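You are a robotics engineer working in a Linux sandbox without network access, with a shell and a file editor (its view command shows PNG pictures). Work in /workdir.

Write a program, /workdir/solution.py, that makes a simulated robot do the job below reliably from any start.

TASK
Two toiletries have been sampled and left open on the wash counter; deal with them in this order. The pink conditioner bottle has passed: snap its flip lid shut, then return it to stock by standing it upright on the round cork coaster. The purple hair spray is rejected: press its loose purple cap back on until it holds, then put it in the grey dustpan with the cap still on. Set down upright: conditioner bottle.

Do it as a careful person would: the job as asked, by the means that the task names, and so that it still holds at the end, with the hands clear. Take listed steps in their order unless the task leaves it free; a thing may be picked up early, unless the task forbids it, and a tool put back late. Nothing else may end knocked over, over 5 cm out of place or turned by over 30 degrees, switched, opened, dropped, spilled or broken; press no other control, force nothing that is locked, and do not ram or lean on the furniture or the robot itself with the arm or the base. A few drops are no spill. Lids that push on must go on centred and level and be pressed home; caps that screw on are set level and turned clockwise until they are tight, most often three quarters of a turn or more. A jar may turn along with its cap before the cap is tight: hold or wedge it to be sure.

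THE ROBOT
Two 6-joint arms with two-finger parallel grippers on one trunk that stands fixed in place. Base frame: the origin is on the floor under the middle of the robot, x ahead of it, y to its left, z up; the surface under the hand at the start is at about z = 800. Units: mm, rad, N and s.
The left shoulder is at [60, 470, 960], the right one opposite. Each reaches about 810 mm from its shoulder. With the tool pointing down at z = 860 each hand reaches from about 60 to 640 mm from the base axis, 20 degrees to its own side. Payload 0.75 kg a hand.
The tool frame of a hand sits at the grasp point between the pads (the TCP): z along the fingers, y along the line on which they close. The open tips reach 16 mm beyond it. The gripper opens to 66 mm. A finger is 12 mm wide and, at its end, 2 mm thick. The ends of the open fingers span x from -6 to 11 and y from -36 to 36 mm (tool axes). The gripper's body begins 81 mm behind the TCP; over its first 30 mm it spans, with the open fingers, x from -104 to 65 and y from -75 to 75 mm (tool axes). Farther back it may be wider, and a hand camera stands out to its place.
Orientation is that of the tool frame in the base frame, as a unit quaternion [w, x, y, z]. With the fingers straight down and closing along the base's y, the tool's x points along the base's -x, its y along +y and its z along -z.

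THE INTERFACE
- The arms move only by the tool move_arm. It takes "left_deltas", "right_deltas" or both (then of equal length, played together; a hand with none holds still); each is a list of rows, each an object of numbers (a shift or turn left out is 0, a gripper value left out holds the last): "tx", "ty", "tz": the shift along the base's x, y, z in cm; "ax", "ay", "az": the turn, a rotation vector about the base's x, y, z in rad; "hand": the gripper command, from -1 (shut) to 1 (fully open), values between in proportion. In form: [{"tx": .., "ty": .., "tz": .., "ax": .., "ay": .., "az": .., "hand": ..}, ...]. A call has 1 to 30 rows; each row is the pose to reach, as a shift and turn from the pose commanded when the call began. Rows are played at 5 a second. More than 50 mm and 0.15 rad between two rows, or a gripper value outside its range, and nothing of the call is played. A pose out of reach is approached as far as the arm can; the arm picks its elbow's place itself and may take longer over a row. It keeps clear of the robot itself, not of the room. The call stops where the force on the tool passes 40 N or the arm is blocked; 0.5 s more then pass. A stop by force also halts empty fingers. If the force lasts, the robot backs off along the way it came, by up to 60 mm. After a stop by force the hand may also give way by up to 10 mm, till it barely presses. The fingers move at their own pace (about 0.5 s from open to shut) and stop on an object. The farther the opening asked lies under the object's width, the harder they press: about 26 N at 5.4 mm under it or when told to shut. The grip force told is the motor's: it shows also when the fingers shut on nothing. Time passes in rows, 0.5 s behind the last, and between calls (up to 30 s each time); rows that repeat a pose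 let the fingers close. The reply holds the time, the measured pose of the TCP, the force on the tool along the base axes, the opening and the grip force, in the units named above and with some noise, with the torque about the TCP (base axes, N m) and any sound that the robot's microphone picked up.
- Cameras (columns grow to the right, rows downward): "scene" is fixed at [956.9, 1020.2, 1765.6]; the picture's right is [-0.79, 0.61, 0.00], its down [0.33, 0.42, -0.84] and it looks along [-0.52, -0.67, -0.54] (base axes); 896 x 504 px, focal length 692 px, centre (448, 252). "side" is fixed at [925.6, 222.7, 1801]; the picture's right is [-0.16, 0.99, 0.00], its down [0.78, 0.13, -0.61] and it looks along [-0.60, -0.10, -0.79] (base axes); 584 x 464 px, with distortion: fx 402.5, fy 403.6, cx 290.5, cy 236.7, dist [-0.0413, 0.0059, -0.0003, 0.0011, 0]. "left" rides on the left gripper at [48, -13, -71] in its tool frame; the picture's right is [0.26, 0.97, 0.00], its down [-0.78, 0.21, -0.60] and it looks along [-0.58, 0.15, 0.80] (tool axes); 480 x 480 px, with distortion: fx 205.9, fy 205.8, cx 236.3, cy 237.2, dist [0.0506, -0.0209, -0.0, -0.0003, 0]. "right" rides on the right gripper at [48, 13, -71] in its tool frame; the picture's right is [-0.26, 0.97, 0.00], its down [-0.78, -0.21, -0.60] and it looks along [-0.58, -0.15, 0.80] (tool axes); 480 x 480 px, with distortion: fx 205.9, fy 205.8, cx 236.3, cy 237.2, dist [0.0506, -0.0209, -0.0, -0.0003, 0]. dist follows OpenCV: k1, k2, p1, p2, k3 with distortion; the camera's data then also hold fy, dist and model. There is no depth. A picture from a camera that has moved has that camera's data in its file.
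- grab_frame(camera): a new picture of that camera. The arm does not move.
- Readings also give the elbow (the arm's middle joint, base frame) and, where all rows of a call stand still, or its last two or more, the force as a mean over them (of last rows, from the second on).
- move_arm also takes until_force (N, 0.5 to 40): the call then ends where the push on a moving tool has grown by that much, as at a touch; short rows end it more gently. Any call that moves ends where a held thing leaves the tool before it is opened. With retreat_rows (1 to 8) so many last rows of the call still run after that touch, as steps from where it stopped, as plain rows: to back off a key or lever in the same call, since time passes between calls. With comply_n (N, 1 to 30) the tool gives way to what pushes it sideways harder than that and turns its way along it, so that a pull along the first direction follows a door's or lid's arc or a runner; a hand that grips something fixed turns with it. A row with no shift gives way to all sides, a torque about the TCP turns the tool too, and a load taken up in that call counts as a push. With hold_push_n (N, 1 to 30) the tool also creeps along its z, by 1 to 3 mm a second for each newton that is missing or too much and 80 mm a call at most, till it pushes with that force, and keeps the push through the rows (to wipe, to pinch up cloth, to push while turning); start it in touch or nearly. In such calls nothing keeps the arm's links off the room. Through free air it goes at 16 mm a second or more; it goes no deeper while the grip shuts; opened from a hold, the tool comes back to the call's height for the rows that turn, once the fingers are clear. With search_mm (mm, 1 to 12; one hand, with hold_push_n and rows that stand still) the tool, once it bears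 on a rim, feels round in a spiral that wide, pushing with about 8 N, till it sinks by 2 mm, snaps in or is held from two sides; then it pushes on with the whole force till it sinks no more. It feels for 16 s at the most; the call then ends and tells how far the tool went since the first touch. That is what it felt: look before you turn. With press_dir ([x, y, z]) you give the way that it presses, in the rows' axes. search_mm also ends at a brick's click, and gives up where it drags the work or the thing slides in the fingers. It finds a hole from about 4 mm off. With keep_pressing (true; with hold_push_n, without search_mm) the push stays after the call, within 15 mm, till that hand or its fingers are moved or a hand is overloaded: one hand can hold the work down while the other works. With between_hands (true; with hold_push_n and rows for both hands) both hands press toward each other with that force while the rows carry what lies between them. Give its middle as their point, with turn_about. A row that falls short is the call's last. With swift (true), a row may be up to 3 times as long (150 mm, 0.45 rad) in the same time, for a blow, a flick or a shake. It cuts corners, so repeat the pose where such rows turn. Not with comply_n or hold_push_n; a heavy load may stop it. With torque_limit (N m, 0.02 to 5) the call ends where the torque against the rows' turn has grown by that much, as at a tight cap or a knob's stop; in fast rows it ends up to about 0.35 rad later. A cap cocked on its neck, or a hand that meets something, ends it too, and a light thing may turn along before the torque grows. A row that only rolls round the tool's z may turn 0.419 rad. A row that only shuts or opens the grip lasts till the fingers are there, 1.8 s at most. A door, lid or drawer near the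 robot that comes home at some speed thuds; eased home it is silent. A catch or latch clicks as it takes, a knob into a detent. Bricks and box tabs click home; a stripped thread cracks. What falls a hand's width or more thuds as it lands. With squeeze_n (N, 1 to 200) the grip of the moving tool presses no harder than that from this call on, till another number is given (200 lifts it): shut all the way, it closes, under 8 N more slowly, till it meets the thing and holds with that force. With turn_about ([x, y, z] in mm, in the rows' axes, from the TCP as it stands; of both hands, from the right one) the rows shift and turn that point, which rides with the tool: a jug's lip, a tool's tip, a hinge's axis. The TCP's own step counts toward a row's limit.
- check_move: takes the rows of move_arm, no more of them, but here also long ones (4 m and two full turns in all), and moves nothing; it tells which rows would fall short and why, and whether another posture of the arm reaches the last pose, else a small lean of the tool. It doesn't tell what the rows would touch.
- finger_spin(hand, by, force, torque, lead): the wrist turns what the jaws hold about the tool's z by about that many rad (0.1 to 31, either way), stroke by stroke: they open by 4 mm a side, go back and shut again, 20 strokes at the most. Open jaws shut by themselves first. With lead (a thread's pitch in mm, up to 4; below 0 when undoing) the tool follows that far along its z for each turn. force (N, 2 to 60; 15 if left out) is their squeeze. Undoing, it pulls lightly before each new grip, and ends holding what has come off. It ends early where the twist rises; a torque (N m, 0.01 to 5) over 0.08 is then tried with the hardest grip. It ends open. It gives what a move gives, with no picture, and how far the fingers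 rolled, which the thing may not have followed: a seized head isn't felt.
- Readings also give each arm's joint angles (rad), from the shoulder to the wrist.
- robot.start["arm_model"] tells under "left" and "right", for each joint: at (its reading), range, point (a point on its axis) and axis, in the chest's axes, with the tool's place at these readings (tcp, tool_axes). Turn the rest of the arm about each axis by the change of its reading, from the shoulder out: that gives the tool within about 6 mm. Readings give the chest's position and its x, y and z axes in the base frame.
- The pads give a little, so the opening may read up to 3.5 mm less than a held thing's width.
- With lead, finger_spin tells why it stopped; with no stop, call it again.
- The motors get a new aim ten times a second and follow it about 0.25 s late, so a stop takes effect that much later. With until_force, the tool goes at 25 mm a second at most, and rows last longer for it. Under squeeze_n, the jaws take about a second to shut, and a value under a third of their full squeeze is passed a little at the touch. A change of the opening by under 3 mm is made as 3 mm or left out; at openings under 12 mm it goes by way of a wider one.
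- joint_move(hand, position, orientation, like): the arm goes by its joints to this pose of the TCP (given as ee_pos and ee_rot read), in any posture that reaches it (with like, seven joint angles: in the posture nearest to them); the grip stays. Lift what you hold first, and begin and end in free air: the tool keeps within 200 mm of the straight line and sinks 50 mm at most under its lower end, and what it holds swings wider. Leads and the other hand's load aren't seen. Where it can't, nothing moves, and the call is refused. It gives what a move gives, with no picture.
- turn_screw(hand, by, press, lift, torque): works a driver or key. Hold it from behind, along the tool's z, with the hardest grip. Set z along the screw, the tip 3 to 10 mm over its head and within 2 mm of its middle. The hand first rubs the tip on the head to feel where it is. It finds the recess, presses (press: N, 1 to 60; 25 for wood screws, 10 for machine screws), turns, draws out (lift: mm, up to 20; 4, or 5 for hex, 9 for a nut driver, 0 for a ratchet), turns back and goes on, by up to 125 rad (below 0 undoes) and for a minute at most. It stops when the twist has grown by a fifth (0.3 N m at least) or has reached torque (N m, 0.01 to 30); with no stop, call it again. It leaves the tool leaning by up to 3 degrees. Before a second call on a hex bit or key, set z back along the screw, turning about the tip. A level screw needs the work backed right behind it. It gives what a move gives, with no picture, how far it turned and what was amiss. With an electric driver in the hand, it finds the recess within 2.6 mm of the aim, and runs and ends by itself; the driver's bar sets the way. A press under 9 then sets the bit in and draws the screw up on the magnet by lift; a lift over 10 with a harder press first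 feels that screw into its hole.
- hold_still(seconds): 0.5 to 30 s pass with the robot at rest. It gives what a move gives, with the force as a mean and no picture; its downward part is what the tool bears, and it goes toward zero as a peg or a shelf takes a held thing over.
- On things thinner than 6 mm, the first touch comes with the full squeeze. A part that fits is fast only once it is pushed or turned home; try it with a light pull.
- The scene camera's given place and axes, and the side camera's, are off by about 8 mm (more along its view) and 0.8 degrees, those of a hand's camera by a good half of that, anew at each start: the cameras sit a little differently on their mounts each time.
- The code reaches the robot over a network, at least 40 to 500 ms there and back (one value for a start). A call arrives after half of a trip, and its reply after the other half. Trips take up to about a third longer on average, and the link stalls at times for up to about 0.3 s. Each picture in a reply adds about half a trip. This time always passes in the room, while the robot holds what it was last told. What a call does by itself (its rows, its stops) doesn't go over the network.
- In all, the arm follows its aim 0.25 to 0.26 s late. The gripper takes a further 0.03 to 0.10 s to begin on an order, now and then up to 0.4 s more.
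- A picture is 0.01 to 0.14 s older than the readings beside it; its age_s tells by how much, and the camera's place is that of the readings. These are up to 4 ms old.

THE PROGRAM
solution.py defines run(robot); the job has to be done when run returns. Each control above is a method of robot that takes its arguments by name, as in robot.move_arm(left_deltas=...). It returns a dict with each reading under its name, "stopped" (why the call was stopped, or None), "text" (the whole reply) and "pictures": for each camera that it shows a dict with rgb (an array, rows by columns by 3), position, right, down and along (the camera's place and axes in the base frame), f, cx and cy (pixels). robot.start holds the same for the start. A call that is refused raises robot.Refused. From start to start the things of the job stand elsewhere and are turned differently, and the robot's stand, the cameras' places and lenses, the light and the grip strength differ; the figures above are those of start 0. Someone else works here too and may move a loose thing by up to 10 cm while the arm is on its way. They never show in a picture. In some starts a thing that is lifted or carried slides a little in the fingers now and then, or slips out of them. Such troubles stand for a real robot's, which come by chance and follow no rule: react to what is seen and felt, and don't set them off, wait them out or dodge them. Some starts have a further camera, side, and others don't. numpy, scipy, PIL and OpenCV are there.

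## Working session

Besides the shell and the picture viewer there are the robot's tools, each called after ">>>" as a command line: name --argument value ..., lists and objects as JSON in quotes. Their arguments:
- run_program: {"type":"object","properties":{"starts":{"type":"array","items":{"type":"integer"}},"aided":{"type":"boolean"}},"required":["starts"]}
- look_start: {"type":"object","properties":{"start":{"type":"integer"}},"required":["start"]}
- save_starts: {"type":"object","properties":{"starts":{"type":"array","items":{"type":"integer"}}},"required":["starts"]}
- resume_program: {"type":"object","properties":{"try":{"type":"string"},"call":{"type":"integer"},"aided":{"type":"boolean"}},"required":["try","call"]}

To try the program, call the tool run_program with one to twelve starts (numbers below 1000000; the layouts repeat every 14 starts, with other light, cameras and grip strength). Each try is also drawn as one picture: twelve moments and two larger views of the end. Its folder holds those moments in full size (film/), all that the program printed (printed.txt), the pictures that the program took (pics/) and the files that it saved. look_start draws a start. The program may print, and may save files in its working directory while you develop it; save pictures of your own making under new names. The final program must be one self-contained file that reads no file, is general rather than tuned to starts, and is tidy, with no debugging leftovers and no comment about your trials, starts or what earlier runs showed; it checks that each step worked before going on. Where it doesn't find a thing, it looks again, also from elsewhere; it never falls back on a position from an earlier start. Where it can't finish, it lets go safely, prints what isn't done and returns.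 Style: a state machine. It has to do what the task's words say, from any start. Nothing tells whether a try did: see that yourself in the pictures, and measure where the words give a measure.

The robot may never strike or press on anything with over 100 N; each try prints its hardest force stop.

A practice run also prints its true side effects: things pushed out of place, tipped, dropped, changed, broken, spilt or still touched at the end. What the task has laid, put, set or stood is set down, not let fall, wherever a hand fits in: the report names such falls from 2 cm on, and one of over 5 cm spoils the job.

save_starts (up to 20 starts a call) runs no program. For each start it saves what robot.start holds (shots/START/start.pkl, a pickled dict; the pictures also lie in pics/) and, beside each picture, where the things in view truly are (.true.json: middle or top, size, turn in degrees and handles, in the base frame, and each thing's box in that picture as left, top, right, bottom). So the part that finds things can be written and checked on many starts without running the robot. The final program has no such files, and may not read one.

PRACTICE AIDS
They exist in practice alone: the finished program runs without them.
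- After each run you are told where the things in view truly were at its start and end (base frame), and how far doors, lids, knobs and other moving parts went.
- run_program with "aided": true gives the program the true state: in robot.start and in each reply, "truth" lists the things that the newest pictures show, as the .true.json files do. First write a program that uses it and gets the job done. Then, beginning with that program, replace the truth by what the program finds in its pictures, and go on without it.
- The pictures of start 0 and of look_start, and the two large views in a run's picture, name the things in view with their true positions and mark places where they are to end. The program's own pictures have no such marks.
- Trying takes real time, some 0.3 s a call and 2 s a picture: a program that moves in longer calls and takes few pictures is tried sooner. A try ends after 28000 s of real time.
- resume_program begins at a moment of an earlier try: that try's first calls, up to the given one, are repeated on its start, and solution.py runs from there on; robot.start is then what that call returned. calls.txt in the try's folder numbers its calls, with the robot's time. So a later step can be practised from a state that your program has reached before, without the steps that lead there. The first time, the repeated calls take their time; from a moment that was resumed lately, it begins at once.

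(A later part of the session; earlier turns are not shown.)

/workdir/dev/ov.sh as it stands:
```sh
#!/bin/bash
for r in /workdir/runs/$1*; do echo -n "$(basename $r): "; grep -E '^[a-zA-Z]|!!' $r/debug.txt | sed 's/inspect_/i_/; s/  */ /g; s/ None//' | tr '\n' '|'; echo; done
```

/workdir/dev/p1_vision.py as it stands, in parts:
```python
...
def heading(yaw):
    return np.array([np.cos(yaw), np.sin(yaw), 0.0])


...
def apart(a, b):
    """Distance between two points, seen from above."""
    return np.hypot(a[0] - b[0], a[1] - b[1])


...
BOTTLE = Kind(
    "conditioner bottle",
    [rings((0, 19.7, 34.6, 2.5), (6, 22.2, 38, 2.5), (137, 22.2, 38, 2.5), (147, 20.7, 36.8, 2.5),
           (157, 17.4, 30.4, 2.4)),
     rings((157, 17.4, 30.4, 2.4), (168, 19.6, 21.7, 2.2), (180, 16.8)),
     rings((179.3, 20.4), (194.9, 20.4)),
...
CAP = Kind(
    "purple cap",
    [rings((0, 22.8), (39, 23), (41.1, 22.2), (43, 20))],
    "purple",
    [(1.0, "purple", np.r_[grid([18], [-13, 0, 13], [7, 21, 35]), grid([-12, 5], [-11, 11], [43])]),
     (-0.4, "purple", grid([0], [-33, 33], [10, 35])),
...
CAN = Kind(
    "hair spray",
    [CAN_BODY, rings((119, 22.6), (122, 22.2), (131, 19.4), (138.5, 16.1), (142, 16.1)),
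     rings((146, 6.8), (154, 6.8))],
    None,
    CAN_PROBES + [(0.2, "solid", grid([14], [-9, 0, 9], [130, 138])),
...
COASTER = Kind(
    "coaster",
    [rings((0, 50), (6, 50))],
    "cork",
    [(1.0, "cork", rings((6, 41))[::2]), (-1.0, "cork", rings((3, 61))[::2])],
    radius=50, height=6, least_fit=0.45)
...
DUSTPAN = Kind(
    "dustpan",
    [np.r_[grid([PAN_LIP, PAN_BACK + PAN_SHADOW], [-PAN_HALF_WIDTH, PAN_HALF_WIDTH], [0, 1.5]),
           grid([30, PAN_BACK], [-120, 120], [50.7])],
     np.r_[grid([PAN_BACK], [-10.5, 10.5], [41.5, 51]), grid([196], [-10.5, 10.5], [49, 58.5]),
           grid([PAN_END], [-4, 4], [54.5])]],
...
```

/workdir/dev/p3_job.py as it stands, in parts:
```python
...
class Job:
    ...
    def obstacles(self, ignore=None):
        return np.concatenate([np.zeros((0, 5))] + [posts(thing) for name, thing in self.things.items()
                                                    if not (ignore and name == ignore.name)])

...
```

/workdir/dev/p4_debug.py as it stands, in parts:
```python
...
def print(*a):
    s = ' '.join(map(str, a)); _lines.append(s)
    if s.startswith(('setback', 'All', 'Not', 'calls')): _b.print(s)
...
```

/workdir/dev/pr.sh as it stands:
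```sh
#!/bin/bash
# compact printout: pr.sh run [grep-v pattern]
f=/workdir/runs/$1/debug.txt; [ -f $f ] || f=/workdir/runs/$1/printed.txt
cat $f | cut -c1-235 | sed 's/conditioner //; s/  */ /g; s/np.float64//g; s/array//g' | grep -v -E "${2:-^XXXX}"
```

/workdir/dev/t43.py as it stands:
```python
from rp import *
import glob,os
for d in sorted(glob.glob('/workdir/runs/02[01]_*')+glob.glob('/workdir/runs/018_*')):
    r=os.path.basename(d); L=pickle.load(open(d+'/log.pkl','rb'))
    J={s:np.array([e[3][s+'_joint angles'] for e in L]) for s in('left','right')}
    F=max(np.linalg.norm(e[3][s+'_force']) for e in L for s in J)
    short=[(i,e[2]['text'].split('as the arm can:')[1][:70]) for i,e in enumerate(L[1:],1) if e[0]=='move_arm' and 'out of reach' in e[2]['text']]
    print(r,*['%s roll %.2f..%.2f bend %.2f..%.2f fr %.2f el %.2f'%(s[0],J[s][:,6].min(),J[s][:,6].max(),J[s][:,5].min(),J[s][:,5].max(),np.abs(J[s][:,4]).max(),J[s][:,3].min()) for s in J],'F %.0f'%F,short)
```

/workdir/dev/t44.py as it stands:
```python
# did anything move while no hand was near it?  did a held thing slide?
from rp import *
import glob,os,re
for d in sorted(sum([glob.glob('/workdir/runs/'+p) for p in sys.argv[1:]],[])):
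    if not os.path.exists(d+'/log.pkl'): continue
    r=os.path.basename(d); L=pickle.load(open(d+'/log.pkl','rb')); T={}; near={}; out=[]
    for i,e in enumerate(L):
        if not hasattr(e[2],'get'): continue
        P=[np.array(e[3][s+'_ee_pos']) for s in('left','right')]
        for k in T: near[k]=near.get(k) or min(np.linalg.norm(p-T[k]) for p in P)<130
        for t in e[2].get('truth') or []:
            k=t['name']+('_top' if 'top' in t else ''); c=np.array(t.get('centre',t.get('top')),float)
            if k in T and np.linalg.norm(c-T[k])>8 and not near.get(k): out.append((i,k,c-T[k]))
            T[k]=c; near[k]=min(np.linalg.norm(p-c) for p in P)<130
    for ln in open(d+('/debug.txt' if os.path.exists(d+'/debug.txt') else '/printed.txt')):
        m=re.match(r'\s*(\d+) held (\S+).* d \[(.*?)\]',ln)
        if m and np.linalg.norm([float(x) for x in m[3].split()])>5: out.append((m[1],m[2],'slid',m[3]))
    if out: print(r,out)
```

```bash
cd /workdir; dev/ov.sh 022 | cut -c1-260; cd dev; python3 t43.py 2>&1 | tail -20; python3 t44.py '022*' | tail -30
```

```text
022_start4000: i_bottle|tip_lid|snap_lid| !! 29 click|i_bottle|take_bottle|stand_bottle|i_bottle|i_spray|take_cap|fit_cap|press_cap| !! 120 snap|i_spray|take_can|bin_can|i_spray|All done.|calls 164 clock 183.2 real 401|
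022_start4001: i_bottle|tip_lid|snap_lid| !! 27 click|i_bottle|take_bottle|stand_bottle|i_bottle|i_spray|take_cap|fit_cap|press_cap| !! 118 snap|i_spray|take_can|bin_can|i_spray|All done.|calls 162 clock 194.3 real 391|
022_start4002: i_bottle|tip_lid|snap_lid| !! 25 click|i_bottle|take_bottle|stand_bottle|i_bottle|i_spray|take_cap|fit_cap|press_cap| !! 116 snap|i_spray|take_can|bin_can|i_spray|All done.|calls 162 clock 253.1 real 476|
022_start4003: i_bottle|tip_lid|snap_lid| !! 29 click|i_bottle|take_bottle|stand_bottle|i_bottle|i_spray|take_cap|fit_cap|press_cap| !! 121 snap|i_spray|take_can|bin_can|i_spray|All done.|calls 168 clock 176.3 real 390|
022_start4004: i_bottle|tip_lid|snap_lid| !! 31 click|i_bottle|take_bottle|stand_bottle|i_bottle|i_spray|take_cap|fit_cap|press_cap| !! 127 snap|i_spray|take_can|bin_can|i_spray|All done.|calls 173 clock 178.2 real 383|
022_start4005: i_bottle|tip_lid|snap_lid| !! 25 click|i_bottle|take_bottle|stand_bottle|i_bottle|i_spray|take_cap|fit_cap|press_cap| !! 120 snap|i_spray|take_can|bin_can|i_spray|All done.|calls 166 clock 209.6 real 430|
022_start4006: i_bottle|tip_lid|snap_lid| !! 27 click|i_bottle|take_bottle|stand_bottle|i_bottle|i_spray|take_cap|fit_cap|press_cap| !! 120 snap|i_spray|take_can|bin_can|i_spray|All done.|calls 164 clock 240.1 real 448|
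022_start4007: i_bottle|tip_lid|snap_lid| !! 25 click|i_bottle|take_bottle|stand_bottle|i_bottle|i_spray|take_cap|fit_cap|press_cap| !! 122 snap|i_spray|take_can|bin_can|i_spray|All done.|calls 168 clock 187.5 real 417|
022_start4008: i_bottle|tip_lid|snap_lid| !! 23 click|i_bottle|take_bottle|stand_bottle|setback: the load has slid in the fingers|i_bottle|take_bottle|stand_bottle|i_bottle|i_spray|take_cap|fit_cap|press_cap| !! 147 snap|i_spray|take_can|bin_can|i_spray|All do
022_start4009: i_bottle|tip_lid|snap_lid| !! 27 click|i_bottle|take_bottle|stand_bottle|i_bottle|i_spray|take_cap|fit_cap|press_cap| !! 120 snap|i_spray|take_can|bin_can|i_spray|All done.|calls 164 clock 168.2 real 362|
022_start4010: i_bottle|tip_lid|snap_lid| !! 29 click|i_bottle|take_bottle|stand_bottle|i_bottle|i_spray|take_cap|fit_cap|press_cap| !! 121 snap|i_spray|take_can|bin_can|i_spray|All done.|calls 168 clock 187.6 real 394|
022_start4011: i_bottle|tip_lid|snap_lid| !! 23 click|i_bottle|take_bottle|stand_bottle|i_bottle|i_spray|take_cap|fit_cap|press_cap| !! 117 snap|i_spray|take_can|bin_can|i_spray|All done.|calls 163 clock 183.6 real 389|
018_start102 l roll -2.85..0.01 bend 0.84..1.83 fr 1.72 el 1.17 r roll -2.43..2.54 bend 0.43..1.94 fr 2.09 el 1.02 F 24 []
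018_start103 l roll -2.88..0.01 bend 0.73..1.83 fr 1.75 el 1.04 r roll -2.43..2.34 bend 0.39..1.90 fr 2.00 el 1.17 F 25 []
018_start104 l roll -3.04..0.87 bend 0.90..1.90 fr 1.72 el 1.09 r roll -2.38..2.39 bend 0.33..2.05 fr 1.96 el 0.78 F 27 []
018_start105 l roll -2.95..0.01 bend 0.83..1.82 fr 1.74 el 1.35 r roll -2.53..2.39 bend 0.36..1.89 fr 2.15 el 1.15 F 20 []
018_start106 l roll -2.91..0.00 bend 0.73..1.87 fr 1.79 el 1.21 r roll -2.59..0.87 bend 0.35..1.88 fr 1.98 el 1.16 F 21 []
018_start107 l roll -2.85..0.00 bend 0.96..1.85 fr 1.72 el 1.17 r roll -2.64..2.28 bend 0.39..1.96 fr 2.22 el 0.92 F 25 []
020_start2002 l roll -2.88..0.05 bend 0.76..1.82 fr 1.68 el 1.09 r roll -2.59..2.38 bend 0.42..1.84 fr 2.17 el 1.35 F 22 []
020_start2006 l roll -2.84..0.01 bend 0.87..1.83 fr 1.72 el 1.08 r roll -2.46..2.54 bend 0.43..2.00 fr 2.10 el 0.89 F 27 []
021_start3000 l roll -2.85..0.00 bend 0.83..1.85 fr 1.72 el 1.12 r roll -2.48..2.55 bend 0.43..1.95 fr 2.13 el 1.01 F 27 []
021_start3001 l roll -2.82..0.01 bend 0.80..1.83 fr 1.72 el 1.06 r roll -2.47..2.31 bend 0.40..1.90 fr 2.02 el 1.13 F 24 []
021_start3002 l roll -3.06..0.87 bend 0.90..2.00 fr 1.77 el 0.64 r roll -2.34..2.41 bend 0.36..2.04 fr 1.94 el 0.70 F 33 [(21, ' row 2 (row 2: joint 6 at its end (1 is at the shoulder); short by 5.0')]
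021_start3003 l roll -2.94..0.01 bend 0.83..1.82 fr 1.73 el 1.37 r roll -2.45..2.41 bend 0.30..1.88 fr 1.78 el 1.19 F 20 []
021_start3004 l roll -2.87..0.00 bend 0.73..1.86 fr 1.75 el 1.17 r roll -2.55..2.47 bend 0.42..1.84 fr 1.98 el 1.40 F 23 []
021_start3005 l roll -2.89..0.00 bend 0.90..1.85 fr 1.75 el 1.15 r roll -2.66..2.28 bend 0.41..1.96 fr 2.24 el 0.90 F 25 []
021_start3006 l roll -2.97..0.04 bend 1.05..1.83 fr 1.58 el 1.49 r roll -2.55..2.20 bend 0.41..2.08 fr 2.16 el 0.62 F 32 []
021_start3007 l roll -2.77..0.01 bend 0.97..1.89 fr 1.73 el 1.11 r roll -2.49..2.21 bend 0.44..1.90 fr 2.06 el 1.16 F 24 []
021_start3008 l roll -2.97..0.87 bend 0.89..1.89 fr 1.67 el 1.16 r roll -2.64..2.24 bend 0.35..2.02 fr 2.26 el 0.76 F 30 []
021_start3009 l roll -2.96..0.04 bend 0.81..1.82 fr 1.69 el 1.36 r roll -2.48..2.35 bend 0.32..1.91 fr 1.80 el 1.13 F 20 []
021_start3010 l roll -2.90..0.04 bend 0.75..1.82 fr 1.72 el 1.06 r roll -2.55..2.35 bend 0.43..1.86 fr 2.12 el 1.32 F 23 []
021_start3011 l roll -2.97..1.06 bend 0.69..1.91 fr 1.88 el 1.18 r roll -2.56..2.44 bend 0.54..1.89 fr 1.70 el 1.22 F 27 []
022_start4002 [('102', 'purple', 'slid', '-1.   4.3  3.5')]
022_start4003 [('59', 'conditioner', 'slid', ' 8.2 -0.4  3.4')]
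022_start4004 [('61', 'conditioner', 'slid', '5.3 1.6 8.5'), ('73', 'conditioner', 'slid', '-0.9 -0.   5.1'), ('77', 'conditioner', 'slid', ' 2.9 -2.1 -4.2')]
022_start4005 [('141', 'hair', 'slid', '9.8 1.2 5.7'), ('150', 'hair', 'slid', '-9.1  1.4 -7.3')]
022_start4006 [('53', 'conditioner', 'slid', '9.6 0.7 1.3'), ('65', 'conditioner', 'slid', ' 1.8  2.  -4.3')]
022_start4007 [('53', 'conditioner', 'slid', '8.3 0.7 5. ')]
022_start4008 [('51', 'conditioner', 'slid', '19.1 -3.  11. '), ('55', 'conditioner', 'slid', ' 3.4  1.8 16.7')]
022_start4009 [('102', 'purple', 'slid', '-2.4  3.4  3.3')]
022_start4011 [('49', 'conditioner', 'slid', ' 4.3  0.3 -4.6'), ('53', 'conditioner', 'slid', ' 5.5 -3.2 -2.2')]
```

```bash
cd /workdir; dev/pr.sh 022_start4008 | cut -c1-240 | grep -n -A45 "take_bottle\|take_can" | head -150
```

```text
39:take_bottle
40- 41 l move [ 221.1 113.4 -105.7] to [536.9 231.2 993.7] yaw -90 pitch 54 err [ 1.4 2.9 -2.6] [ 0.9 -0.1 0. ] F [-20.7, 1.2, -1.9] op 66.0 t 57.9
41- 42 see bottle [529.6 118.3 799.6] yaw 180 lid 0.0 lean [-0. -0.9] fit 0.77 col 1.00 true [530. 120. 897.] err [-0.4 -1.7 0.1] tilt 0 yaw 1 lid -0.0
42- 43 l move [-12.3 -55.2 -36.9] to [524.6 176. 956.8] yaw -91 pitch 55 err [-5. 0.4 -7. ] [ 0.1 0.8 -0.4] F [3.1, 0.7, 6.0] op 66.0 t 60.1
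43- 44 see bottle [529.8 119.1 799.3] yaw 179 lid 0.0 lean [ 0.6 -1.4] fit 0.82 col 1.00 true [530. 120. 897.] err [-0.2 -0.9 -0.2] tilt 0 yaw 1 lid -0.0
44- 45 l move [ 7.3 -56.9 -29.7] to [531.9 119.1 927.1] yaw -91 pitch 55 err [2.1 0. 3.8] [-0.2 -0.5 -0.4] F [-19.7, 9.2, 2.0] op 66.0 t 62.4
45- 46 see bottle [529.8 120.6 799.2] yaw 179 lid 0.0 lean [ 0.2 -1.2] fit 0.81 col 0.82 true [530. 120. 897.] err [-0.2 0.6 -0.3] tilt 0 yaw 1 lid -0.0
46- 47 l move [-3. 0.6 -1.5] to [528.9 119.7 925.6] yaw -91 pitch 56 err [-0.9 -0.9 2.4] [-0.7 0.1 0.2] F [23.8, -6.6, -5.1] op 66.0 t 63.7
47- 48 see bottle [529.9 120.4 799.1] yaw 180 lid 0.0 lean [ 0.1 -1.1] fit 0.77 col 0.83 true [530. 120. 897.] err [-0.1 0.4 -0.4] tilt 0 yaw 1 lid -0.0
48- 49 grip (0,) {} 42.8
49- 50 l move [ 1.4 -0.1 23.6] to [529.8 119.6 949.5] yaw -90 pitch 55 err [ 1.4 -0.1 1.6] [ 0.7 -0.9 -0.1] F [-4.0, 1.2, -5.3] op 42.4 t 67.8
50- 51 held bottle [530.2 122.3 800.7] yaw 179 lid 0.0 lean [-0.4 -0.9] fit 0.82 col 0.86 in hand [124. -1.7 82.2] d [19.1 -3. 11. ] true [531. 123. 899.] err [-0.8 -0.7 -0.8] tilt 1 yaw -1 lid -0.0
51-stand_bottle
52- 53 marks False {'scene': (([367.4, 172.8]), (0.82)), 'side': (([344.5, 167.8]), (0.6))}
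53- 54 l move [-36.6 88.3 11.8] to [493.2 207.9 961.3] yaw -89 pitch 56 err [-0.2 0.1 -0.1] [-0.4 0.2 0.6] F [20.1, -7.4, 0.1] op 42.2 t 70.9
54- 55 held bottle [492.9 200. 800.2] yaw 179 lid 0.0 lean [ 0.7 -0.2] fit 0.80 col 0.85 in hand [127.5 0.1 98.9] d [ 3.4 1.8 16.7] true [494. 200. 898.] err [-1.1 -0. -0.3] tilt 1 yaw 0 lid -0.0
55- 57 marks False {'scene': (([367.4, 172.8]), (0.82)), 'side': (([344.5, 167.8]), (0.6))}
56-setback: the load has slid in the fingers
57- 58 l press [ 0.2 1. 18.7] to [493.4 208.9 980. ] yaw -90 pitch 55 err [ 0.2 1. -2.3] [ 0.2 0.1 -0.4] F [-2.5, 0.1, -12.6] op 42.2 t 73.7
58- 59 l press [-3.8 -0.2 -6.7] to [489.6 208.7 973.3] yaw -91 pitch 54 err [-3.6 0.8 -3. ] [ 0.7 0.7 -0.4] F [18.1, -3.0, -4.1] op 42.2 t 74.8
59- 60 l press [ -1.5 0.4 -11.5] to [488.1 209.1 961.8] yaw -92 pitch 54 err [-5.1 1.2 -8.5] [ 0.9 1.8 -0.6] F [-0.5, 1.2, 3.3] op 42.2 t 76.0
60- 61 l press [ 1.1 -0.7 -0.3] to [489.2 208.4 961.5] yaw -91 pitch 55 err [-4. 0.5 -2.8] [ 0.4 1. -0.4] F [13.9, -2.3, -5.6] op 42.2 t 77.2
61- 62 l press [ 1.1 -0.2 -0.1] to [490.3 208.2 961.4] yaw -91 pitch 55 err [-2.9 0.3 3.1] [-0.2 1.3 -0. ] F [-2.0, 1.3, 11.9] op 42.2 t 78.4
62- 63 l press [ 0.8 -2.6 0.2] to [491.1 205.6 961.6] yaw -91 pitch 56 err [-2.1 -2.3 9.3] [-1.3 1.5 0.4] F [1.5, 3.5, 16.7] op 42.2 t 79.9
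63- 64 l move [ 0. -0.4 0.1] to [491.1 205.2 961.7] yaw -91 pitch 57 err [ 0. -0.4 0.1] [-0.3 0.1 -0. ] F [1.8, 1.6, 9.4] op 42.2 t 80.7
64- 65 grip (66.0,) {} 66.0
65- 66 l move [ 1.1 67.6 46. ] to [ 492.2 272.9 1007.6] yaw -90 pitch 56 err [0.4 0.9 1.8] [ 0.3 -0.4 0. ] F [-0.9, -1.5, -9.9] op 66.0 t 84.8
66-inspect_bottle
67- 67 l move [-146.3 12. 89.1] to [ 345.9 284.9 1096.7] yaw -35 pitch 15 err [-1.3 -3.3 -3.3] [-0.6 0.4 0.2] F [1.7, 1.0, -10.2] op 66.0 t 88.5
68- 68 see bottle [492.1 203.2 793.8] yaw 179 lid 8.2 lean [-0.8 -0.8] fit 0.80 col 0.93 true [487. 201. 897.] err [ 5.1 2.2 -5.7] tilt 0 yaw 1 lid -0.0
69- 69 see bottle [493. 203. 798.] yaw 180 lid 0.0 lean [-0.9 -1.3] fit 0.78 col 0.92 true [487. 201. 897.] err [ 6. 2. -1.5] tilt 0 yaw 1 lid -0.0
70- 70 l move [-115.6 11.5 3.9] to [ 230.3 296.4 1100.6] yaw -46 pitch 15 err [0.2 1.5 0.6] [-0. 0.2 0. ] F [8.7, -6.6, 7.3] op 66.0 t 91.1
71- 71 see coaster [355.8 174.5 800.9] yaw 0 lid 0.0 lean [-0.9 -1.3] fit 0.84 col 1.00 true [350. 170. 803.] err [5.8 4.5 0.9] tilt 0
72- 74 l move [ 92.2 -174. -1.2] to [ 322.5 122.4 1099.4] yaw -51 pitch 15 err [-0.7 -0.8 -0.6] [-0.1 -0.6 0.4] F [-10.0, 13.7, -11.4] op 66.0 t 94.0
73- 75 see dustpan [424.8 -14.1 794.8] yaw 91 lid 0.0 lean [-0.6 -0.6] fit 0.69 col 0.63 true [420. -20. 805.] err [ 4.8 5.9 -5.2] tilt None
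74:take_bottle
75- 76 l move [ 165.9 190.5 -106.3] to [488.4 312.9 993.1] yaw -91 pitch 55 err [-3.8 3.4 -3.5] [ 0.5 0.6 -0.7] F [3.4, 1.0, 5.5] op 66.0 t 98.2
76- 77 see bottle [486.2 197.8 801. ] yaw 180 lid 0.0 lean [-0.4 -0.7] fit 0.76 col 1.00 true [487. 201. 897.] err [-0.8 -3.2 1.5] tilt 0 yaw 1 lid -0.0
77- 78 l move [ -1.6 -56. -28.8] to [486.8 256.9 964.3] yaw -89 pitch 55 err [ 1. 1.8 -0.9] [0.3 0.1 0.3] F [5.0, 1.2, 6.3] op 66.0 t 100.8
78- 79 see bottle [487.1 200. 800.9] yaw 180 lid 0.0 lean [-0.2 -1.1] fit 0.81 col 1.00 true [487. 201. 897.] err [ 0.1 -1. 1.4] tilt 0 yaw 1 lid -0.0
79- 80 l move [ 4. -58.6 -35.8] to [490.8 198.3 928.5] yaw -89 pitch 56 err [ 3.7 -1.7 3.6] [-0.6 -0.8 0.3] F [-16.2, 5.4, 1.4] op 66.0 t 103.1
80- 81 see bottle [487.4 201. 800.3] yaw 179 lid 0.0 lean [ 0.5 -1.4] fit 0.80 col 0.80 true [487. 201. 897.] err [0.4 0. 0.8] tilt 0 yaw 1 lid -0.0
81- 82 l move [-0.1 2.6 -3.5] to [490.7 200.9 925. ] yaw -90 pitch 55 err [ 3.3 -0.1 0.7] [ 0. -0.3 0.5] F [-12.4, 2.0, 2.1] op 66.0 t 104.4
82- 83 see bottle [487.1 201.1 800. ] yaw 179 lid 0.0 lean [ 0.7 -1.5] fit 0.79 col 0.80 true [487. 201. 897.] err [0.1 0.1 0.5] tilt 0 yaw 1 lid -0.0
83- 84 grip (0,) {} 43.2
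84- 85 l move [ 0.6 1.6 20.4] to [491.4 202.8 944.9] yaw -90 pitch 55 err [ 0.6 1.6 -1.6] [ 0. -0.3 -0.3] F [-2.3, -1.0, -13.0] op 43.2 t 107.9
85- 86 held bottle [491.5 202.6 820.7] yaw 179 lid 0.0 lean [ 0.4 -2.5] fit 0.78 col 0.76 in hand [101.5 -3.7 71.4] d [-0.1 0.7 -0.5] true [491. 202. 918.] err [0.5 0.6 0.2] tilt 2 yaw 0 lid -0.0
86-stand_bottle
87- 88 marks False {'scene': (([367.4, 172.8]), (0.82)), 'side': (([344.4, 167.8]), (0.61))}
88- 89 l move [-41.4 63.8 -1.6] to [450. 266.6 943.3] yaw -91 pitch 54 err [-3.2 -2.2 -2.9] [ 0.6 1.2 -0.6] F [18.2, -1.3, -7.5] op 42.8 t 110.9
89- 90 held bottle [449. 266.5 815.7] yaw 178 lid 0.0 lean [ 0.4 -1.4] fit 0.81 col 0.80 in hand [104.1 -2. 73.8] d [2.6 1.8 2.4] true [449. 267. 912.] err [ 0. -0.5 1.2] tilt 0 yaw -1 lid -0.0
90- 92 marks False {'scene': (([367.4, 172.8]), (0.82)), 'side': (([344.4, 167.8]), (0.61))}
91- 93 l move [-79.6 -8.9 4. ] to [370.4 257.7 947.3] yaw -90 pitch 55 err [-2.4 1.8 1.1] [-0.2 -0.5 -0.4] F [17.0, 0.8, -8.9] op 42.8 t 113.8
92- 94 held bottle [370.5 257.3 819.4] yaw 179 lid 0.0 lean [0.8 0.6] fit 0.81 col 0.87 in hand [104.6 -0.3 73.5] d [ 0.5 1.7 -0.3] true [371. 258. 916.] err [-0.5 -0.7 0.9] tilt 2 yaw 0 lid -0.0
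93- 96 marks False {'scene': (([367.4, 172.8]), (0.82)), 'side': (([344.4, 167.8]), (0.61))}
94- 97 l move [-20.2 -85.8 0.8] to [350.2 171.9 948.1] yaw -90 pitch 55 err [ 0.4 -0.9 1.9] [0.1 0. 0.1] F [-12.0, 8.2, -1.5] op 42.8 t 116.8
95- 98 held bottle [350.2 172. 820.1] yaw 179 lid 0.0 lean [0.6 0.3] fit 0.77 col 0.92 in hand [105. 0.2 73.2] d [ 0.4 0.4 -0.3] true [351. 172. 917.] err [-0.8 0. 0.6] tilt 1 yaw 0 lid -0.0
96- 100 marks False {'scene': (([367.4, 172.8]), (0.82)), 'side': (([344.4, 167.8]), (0.61))}
97- 101 l press [ 1.4 0.8 -13.2] to [351.6 172.7 934.9] yaw -90 pitch 55 err [ 1.7 0.2 -2.1] [ 0.1 -0.3 0.9] F [-0.5, -1.7, 3.5] op 42.8 t 119.0
98- 102 l press [ 0.7 -0.6 -0.8] to [352.3 172.1 934.1] yaw -90 pitch 56 err [ 2.4 -0.4 3.1] [-0.6 -0.1 1. ] F [0.7, -2.4, 8.5] op 42.8 t 120.3
99- 103 l press [ 0.6 -0.6 -0.1] to [352.9 171.5 934. ] yaw -90 pitch 56 err [ 3. -1. 9.] [-1.2 -0.3 1.1] F [-5.4, 0.2, 11.6] op 42.8 t 121.7
100- 104 l move [ 0.6 -0.1 0.4] to [353.5 171.4 934.4] yaw -89 pitch 57 err [ 0.6 -0.1 0.4] [-0.5 0.2 0.4] F [4.5, -1.2, 5.0] op 42.8 t 122.5
101- 105 grip (66.0,) {} 65.8
102- 106 l move [ 1.4 66.5 46.3] to [354.8 237.8 980.9] yaw -89 pitch 57 err [ 2.1 -0.5 2.6] [ 0. -0.5 0.5] F [13.1, -4.4, -3.7] op 65.8 t 127.0
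103-inspect_bottle
104- 107 l move [-121.3 52.8 119.4] to [ 233.5 290.6 1100.3] yaw -46 pitch 15 err [-0.8 -2.1 0.3] [ 0.1 0.1 -0.5] F [-2.6, 5.3, -9.9] op 65.8 t 130.4
105- 108 see bottle [355.5 173.6 805.9] yaw 1 lid -0.1 lean [-1.2 -1.1] fit 0.77 col 0.90 true [352. 171. 903.] err [3.5 2.6 0.4] tilt 0 yaw 2 lid -0.0
106- 109 see bottle [357. 172. 806.5] yaw 1 lid 0.0 lean [-1.5 -1.4] fit 0.77 col 0.91 true [352. 171. 903.] err [5. 1. 1.] tilt 0 yaw 2 lid -0.0
107- 110 see coaster [357.2 170. 800.9] yaw 0 lid 0.0 lean [-1.5 -1.4] fit 0.84 col 0.72 true [350. 169. 803.] err [7.2 1. 0.9] tilt 0
108- 111 l move [ 27.7 364. 55.2] to [ 261.2 654.6 1155.5] yaw -131 pitch 1 err [ 2.9 1.9 -2.3] [ 0.1 -0.2 0.2] F [-7.9, -9.3, -13.4] op 65.8 t 135.2
109-inspect_spray
110- 114 r move [ 30.5 -184. -41. ] to [ 294.9 -302.7 1098. ] yaw 35 pitch 14 err [-1. -3.4 -2. ] [-0.5 0.4 -0.2] F [8.0, 6.2, 8.4] op 66.0 t 138.7
111- mount right [-1.4 4.1 3.3] 0.86
112- 115 see hair spray [ 415.4 -208.9 800.1] yaw 0 lid 0.0 lean [1.4 0.1] fit 0.82 col 0.66 true [ 418. -204. 877.] err [-2.6 -4.9 0.1] tilt 0
113- 116 r move [ 24.6 160.9 -0.7] to [ 319.5 -141.8 1097.3] yaw 51 pitch 15 err [ 0.9 5.1 -2.7] [ 0.2 -0.1 -0.2] F [-8.8, -12.2, -11.2] op 66.0 t 141.1
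114- 117 see dustpan [420. -19.9 799.3] yaw 91 lid 0.0 lean [2. 0.4] fit 0.76 col 0.97 true [420. -20. 805.] err [ 0. 0.1 -0.7] tilt None
115- 120 r move [ -93.8 -191.6 6.7] to [ 225.7 -333.4 1104. ] yaw 40 pitch 15 err [-1. -1.1 4. ] [-0.2 0.1 0.6] F [5.0, 6.5, 7.3] op 66.0 t 144.5
116- 121 see purple cap [ 340.8 -232.2 798.1] yaw 0 lid 0.0 lean [2. 0.4] fit 0.86 col 0.84 true [ 340. -230. 821.] err [ 0.8 -2.2 -1.4] tilt 0
117-take_cap
118- 123 r move [ 42.3 69.6 -205. ] to [ 268. -263.8 899. ] yaw 19 pitch 45 err [ 0.2 -4.7 -3.9] [-0.4 0.4 -0.7] F [0.8, 2.4, 6.3] op 66.0 t 147.4
119- 124 see purple cap [ 346.9 -225.6 804.2] yaw 0 lid 0.0 lean [1.8 1.6] fit 0.86 col 0.88 true [ 340. -230. 821.] err [6.9 4.4 4.7] tilt 0
--
158:take_can
159- 158 r move [ 46.7 -137.5 -133.5] to [ 361.2 -288. 963.6] yaw 57 pitch 54 err [ 0.2 -2.6 -0.9] [-0.3 0.5 -0.2] F [1.5, 2.4, 4.9] op 66.0 t 187.3
160- 159 see hair spray+cap [ 405.4 -192.3 800.7] yaw 0 lid 0.0 lean [0.7 0.2] fit 0.82 col 0.77 true [ 412. -202. 877.] err [-6.6 9.7 0.7] tilt 0
161- 160 r move [-9.9 13.4 2. ] to [ 351.3 -274.6 965.6] yaw 57 pitch 55 err [-0.6 0.1 1.1] [ 0.2 -0.4 0. ] F [12.9, 0.7, -0.5] op 66.0 t 189.0
162- 161 see hair spray+cap [ 406.1 -192.1 800.6] yaw 0 lid 0.0 lean [0.4 0.5] fit 0.80 col 0.75 true [ 412. -202. 877.] err [-5.9 9.9 0.6] tilt 0
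163- 162 r move [ 28.9 43.4 -39.4] to [ 380.2 -231.2 926.2] yaw 57 pitch 55 err [-1.3 -1.3 -0.9] [-0. -0. 0.1] F [-9.9, -7.1, 1.0] op 66.0 t 191.3
164- 163 see hair spray+cap [ 408.1 -192.7 801.1] yaw 0 lid 0.0 lean [-0.7 1.3] fit 0.80 col 0.92 true [ 412. -202. 877.] err [-3.9 9.3 1.1] tilt 0
165- 164 r move [ 29.3 38. -30.7] to [ 409.5 -193.2 895.5] yaw 57 pitch 55 err [ 1.4 -0.5 -0.6] [-0.3 0.3 -0.2] F [-9.5, -6.4, 4.7] op 66.0 t 193.4
166- 165 see hair spray+cap [ 410. -194. 801.4] yaw 0 lid 0.0 lean [-0.5 1.1] fit 0.79 col 0.91 true [ 412. -202. 877.] err [-2. 8. 1.4] tilt 0
167- 166 grip (0,) {} 46.8
168- 167 r move [ 1.1 2.9 23.3] to [ 411.6 -188. 919.7] yaw 57 pitch 56 err [1.1 2.9 1.3] [ 0.3 -0.7 0.1] F [-0.9, -2.0, -11.3] op 46.8 t 196.9
169- 168 held hair spray+cap [ 409.9 -188.9 825.1] yaw 0 lid 0.0 lean [-0.6 2.2] fit 0.79 col 0.96 in hand [78.9 0.5 52.1] d [-1. 1.6 0.6] true [ 412. -197. 901.] err [-2.1 8.1 1.1] tilt 1
170-bin_can
171- 171 marks False {'scene': (([437.7, -15.2]), (0.68)), 'side': (([414.2, -21.7]), (0.64))}
172- 172 r move [ 4.7 93.4 -5. ] to [416.3 -94.6 914.7] yaw 70 pitch 55 err [-0.8 0.9 -4.1] [-0.2 0.5 0. ] F [-10.4, -9.0, 2.2] op 46.8 t 200.4
173- 173 held hair spray+cap [414.3 -95.5 819.7] yaw 13 lid 0.0 lean [-0.2 1.2] fit 0.80 col 0.93 in hand [79.3 0.8 52.3] d [0.4 0.3 0.2] true [ 419. -101. 898.] err [-4.7 5.5 -1.3] tilt 1
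174- 175 marks False {'scene': (([437.7, -15.2]), (0.68)), 'side': (([414.2, -21.7]), (0.64))}
175- 176 r move [ 5.2 79.7 1.9] to [421.5 -14.9 916.6] yaw 82 pitch 56 err [-0.2 1.3 -1.3] [ 0.1 -0.1 -0.1] F [-11.7, -11.9, 0.9] op 46.8 t 203.5
176- 177 held hair spray+cap [420.8 -15.9 822.1] yaw 25 lid 0.0 lean [-0.4 1.2] fit 0.81 col 0.95 in hand [78.7 0. 52.3] d [-0.6 -0.8 -0. ] true [427. -19. 901.] err [-6.2 3.1 -1.9] tilt 1
177- 179 marks False {'scene': (([437.7, -15.2]), (0.68)), 'side': (([414.2, -21.7]), (0.64))}
178- 180 r press [ -3. -3.9 -17.5] to [418.5 -18.8 899.1] yaw 82 pitch 55 err [-2.7 -2.1 -4.8] [-0.6 0.7 0.3] F [2.6, 2.7, 3.2] op 46.8 t 206.2
179- 181 r press [ 3.7 2.5 -1.8] to [422.2 -16.3 897.3] yaw 82 pitch 56 err [ 1. 0.4 -0.6] [-0.1 -0. 0.5] F [-11.2, -9.5, 2.7] op 46.8 t 207.3
180- 182 r press [ 0. 0.5 -0.5] to [422.2 -15.8 896.8] yaw 82 pitch 56 err [1. 0.9 4.9] [ 0.2 -0.1 0.2] F [5.8, 2.7, 8.7] op 46.8 t 208.5
181- 183 r press [-0.3 0.1 0.3] to [421.9 -15.7 897.1] yaw 82 pitch 57 err [ 0.7 1. 11.2] [ 0.9 -0.4 0.1] F [4.9, 4.9, 10.4] op 46.8 t 210.0
182- 184 r move [-0.3 -0.2 -0.1] to [421.6 -15.9 897. ] yaw 82 pitch 57 err [-0.3 -0.2 -0.1] [-0.1 0.2 -0.1] F [7.9, 6.7, 4.1] op 46.8 t 210.8
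183- 185 grip (66.0,) {} 65.6
184- 186 r move [-10.5 -66.9 48.1] to [407.6 -84.6 940.5] yaw 82 pitch 56 err [-1.5 -1.2 3.3] [-0. -0.3 0.2] F [12.3, 9.0, -5.8] op 65.6 t 214.5
185-inspect_spray
186- 187 r move [-90.7 -62.9 159.7] to [ 316.9 -147.5 1100.2] yaw 54 pitch 15 err [1.9 2.4 0.2] [0.6 0.2 0.4] F [-7.8, -12.1, -10.1] op 65.6 t 217.3
187- 188 see hair spray+cap [425. -22.9 803.9] yaw 0 lid 0.0 lean [1.9 0.7] fit 0.83 col 0.63 true [427. -21. 881.] err [-2. -1.9 -0.1] tilt 0
188- 189 see dustpan [418.7 -19.7 799.3] yaw 91 lid 0.0 lean [2. 0.6] fit 0.77 col 0.97 true [420. -20. 805.] err [-1.3 0.3 -0.7] tilt None
189- 190 r move [-52.6 30.1 39.5] to [ 264.3 -117.4 1139.7] yaw -96 pitch 1 err [-0.1 1.3 0.7] [-0.2 -0.3 0. ] F [-8.9, -18.8, -15.2] op 65.6 t 221.0
190-All done.
191-calls 190 clock 221.0 real 438
```

```bash
cd /workdir; for p in 1_vision 2_motion 3_job; do cp dev/p$p.py dev/p${p%%_*}_v022.py; done
cat > dev/p5_belief.py <<'EOF'

# ================= BELIEF TEST (development only): the program's own idea of a place is spoilt =================
MOST_SETBACKS = 10
_rng = None; _spoilt = set()
def _spoil(job, kind, tag, chance=0.5):
    global _rng
    if _rng is None: _rng = np.random.default_rng(int(abs(job.robot.start['left_ee_pos'][0] * 1000 + job.robot.start['right_ee_pos'][1] * 10)))
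    if tag in _spoilt: return
    _spoilt.add(tag)
    if _rng.random() > chance: return
    th = job.things[kind.name]
    for _ in range(50):
        d = heading(_rng.uniform(0, 2 * np.pi)) * _rng.uniform(40, 100)
        p = th.foot + d
        ob = job.obstacles(kind)
        if kind is DUSTPAN or (280 < p[0] < 600 and np.all(apart(ob.T, p) > ob[:, 3] + kind.radius)): break
    else: return
    job.things[kind.name] = replace(th, foot=p)
    if kind in job.marks:
        job.marks[kind] = {k: v and replace(v, foot=v.foot + d) for k, v in job.marks[kind].items()}
    print('setback-test spoilt', tag, d)
def _wrap(name, kind, chance):
    f = getattr(Job, name)
    def g(s):
        _spoil(s, kind, name, chance); return f(s)
    g.__name__ = name
    setattr(Job, name, g)
for _nm, _k, _c2 in (('tip_lid', BOTTLE, .5), ('take_bottle', BOTTLE, .5), ('stand_bottle', COASTER, .5), ('take_cap', CAP, .5), ('fit_cap', CAN, .5), ('take_can', CAN, .5), ('bin_can', DUSTPAN, .5)):
    _wrap(_nm, _k, _c2)
EOF
cat dev/p1_vision.py dev/p2_motion.py dev/p3_job.py dev/p4_debug.py dev/p5_belief.py > solution.py; python3 -c "import solution"; rm -rf __pycache__
```

```text
(no output)
```

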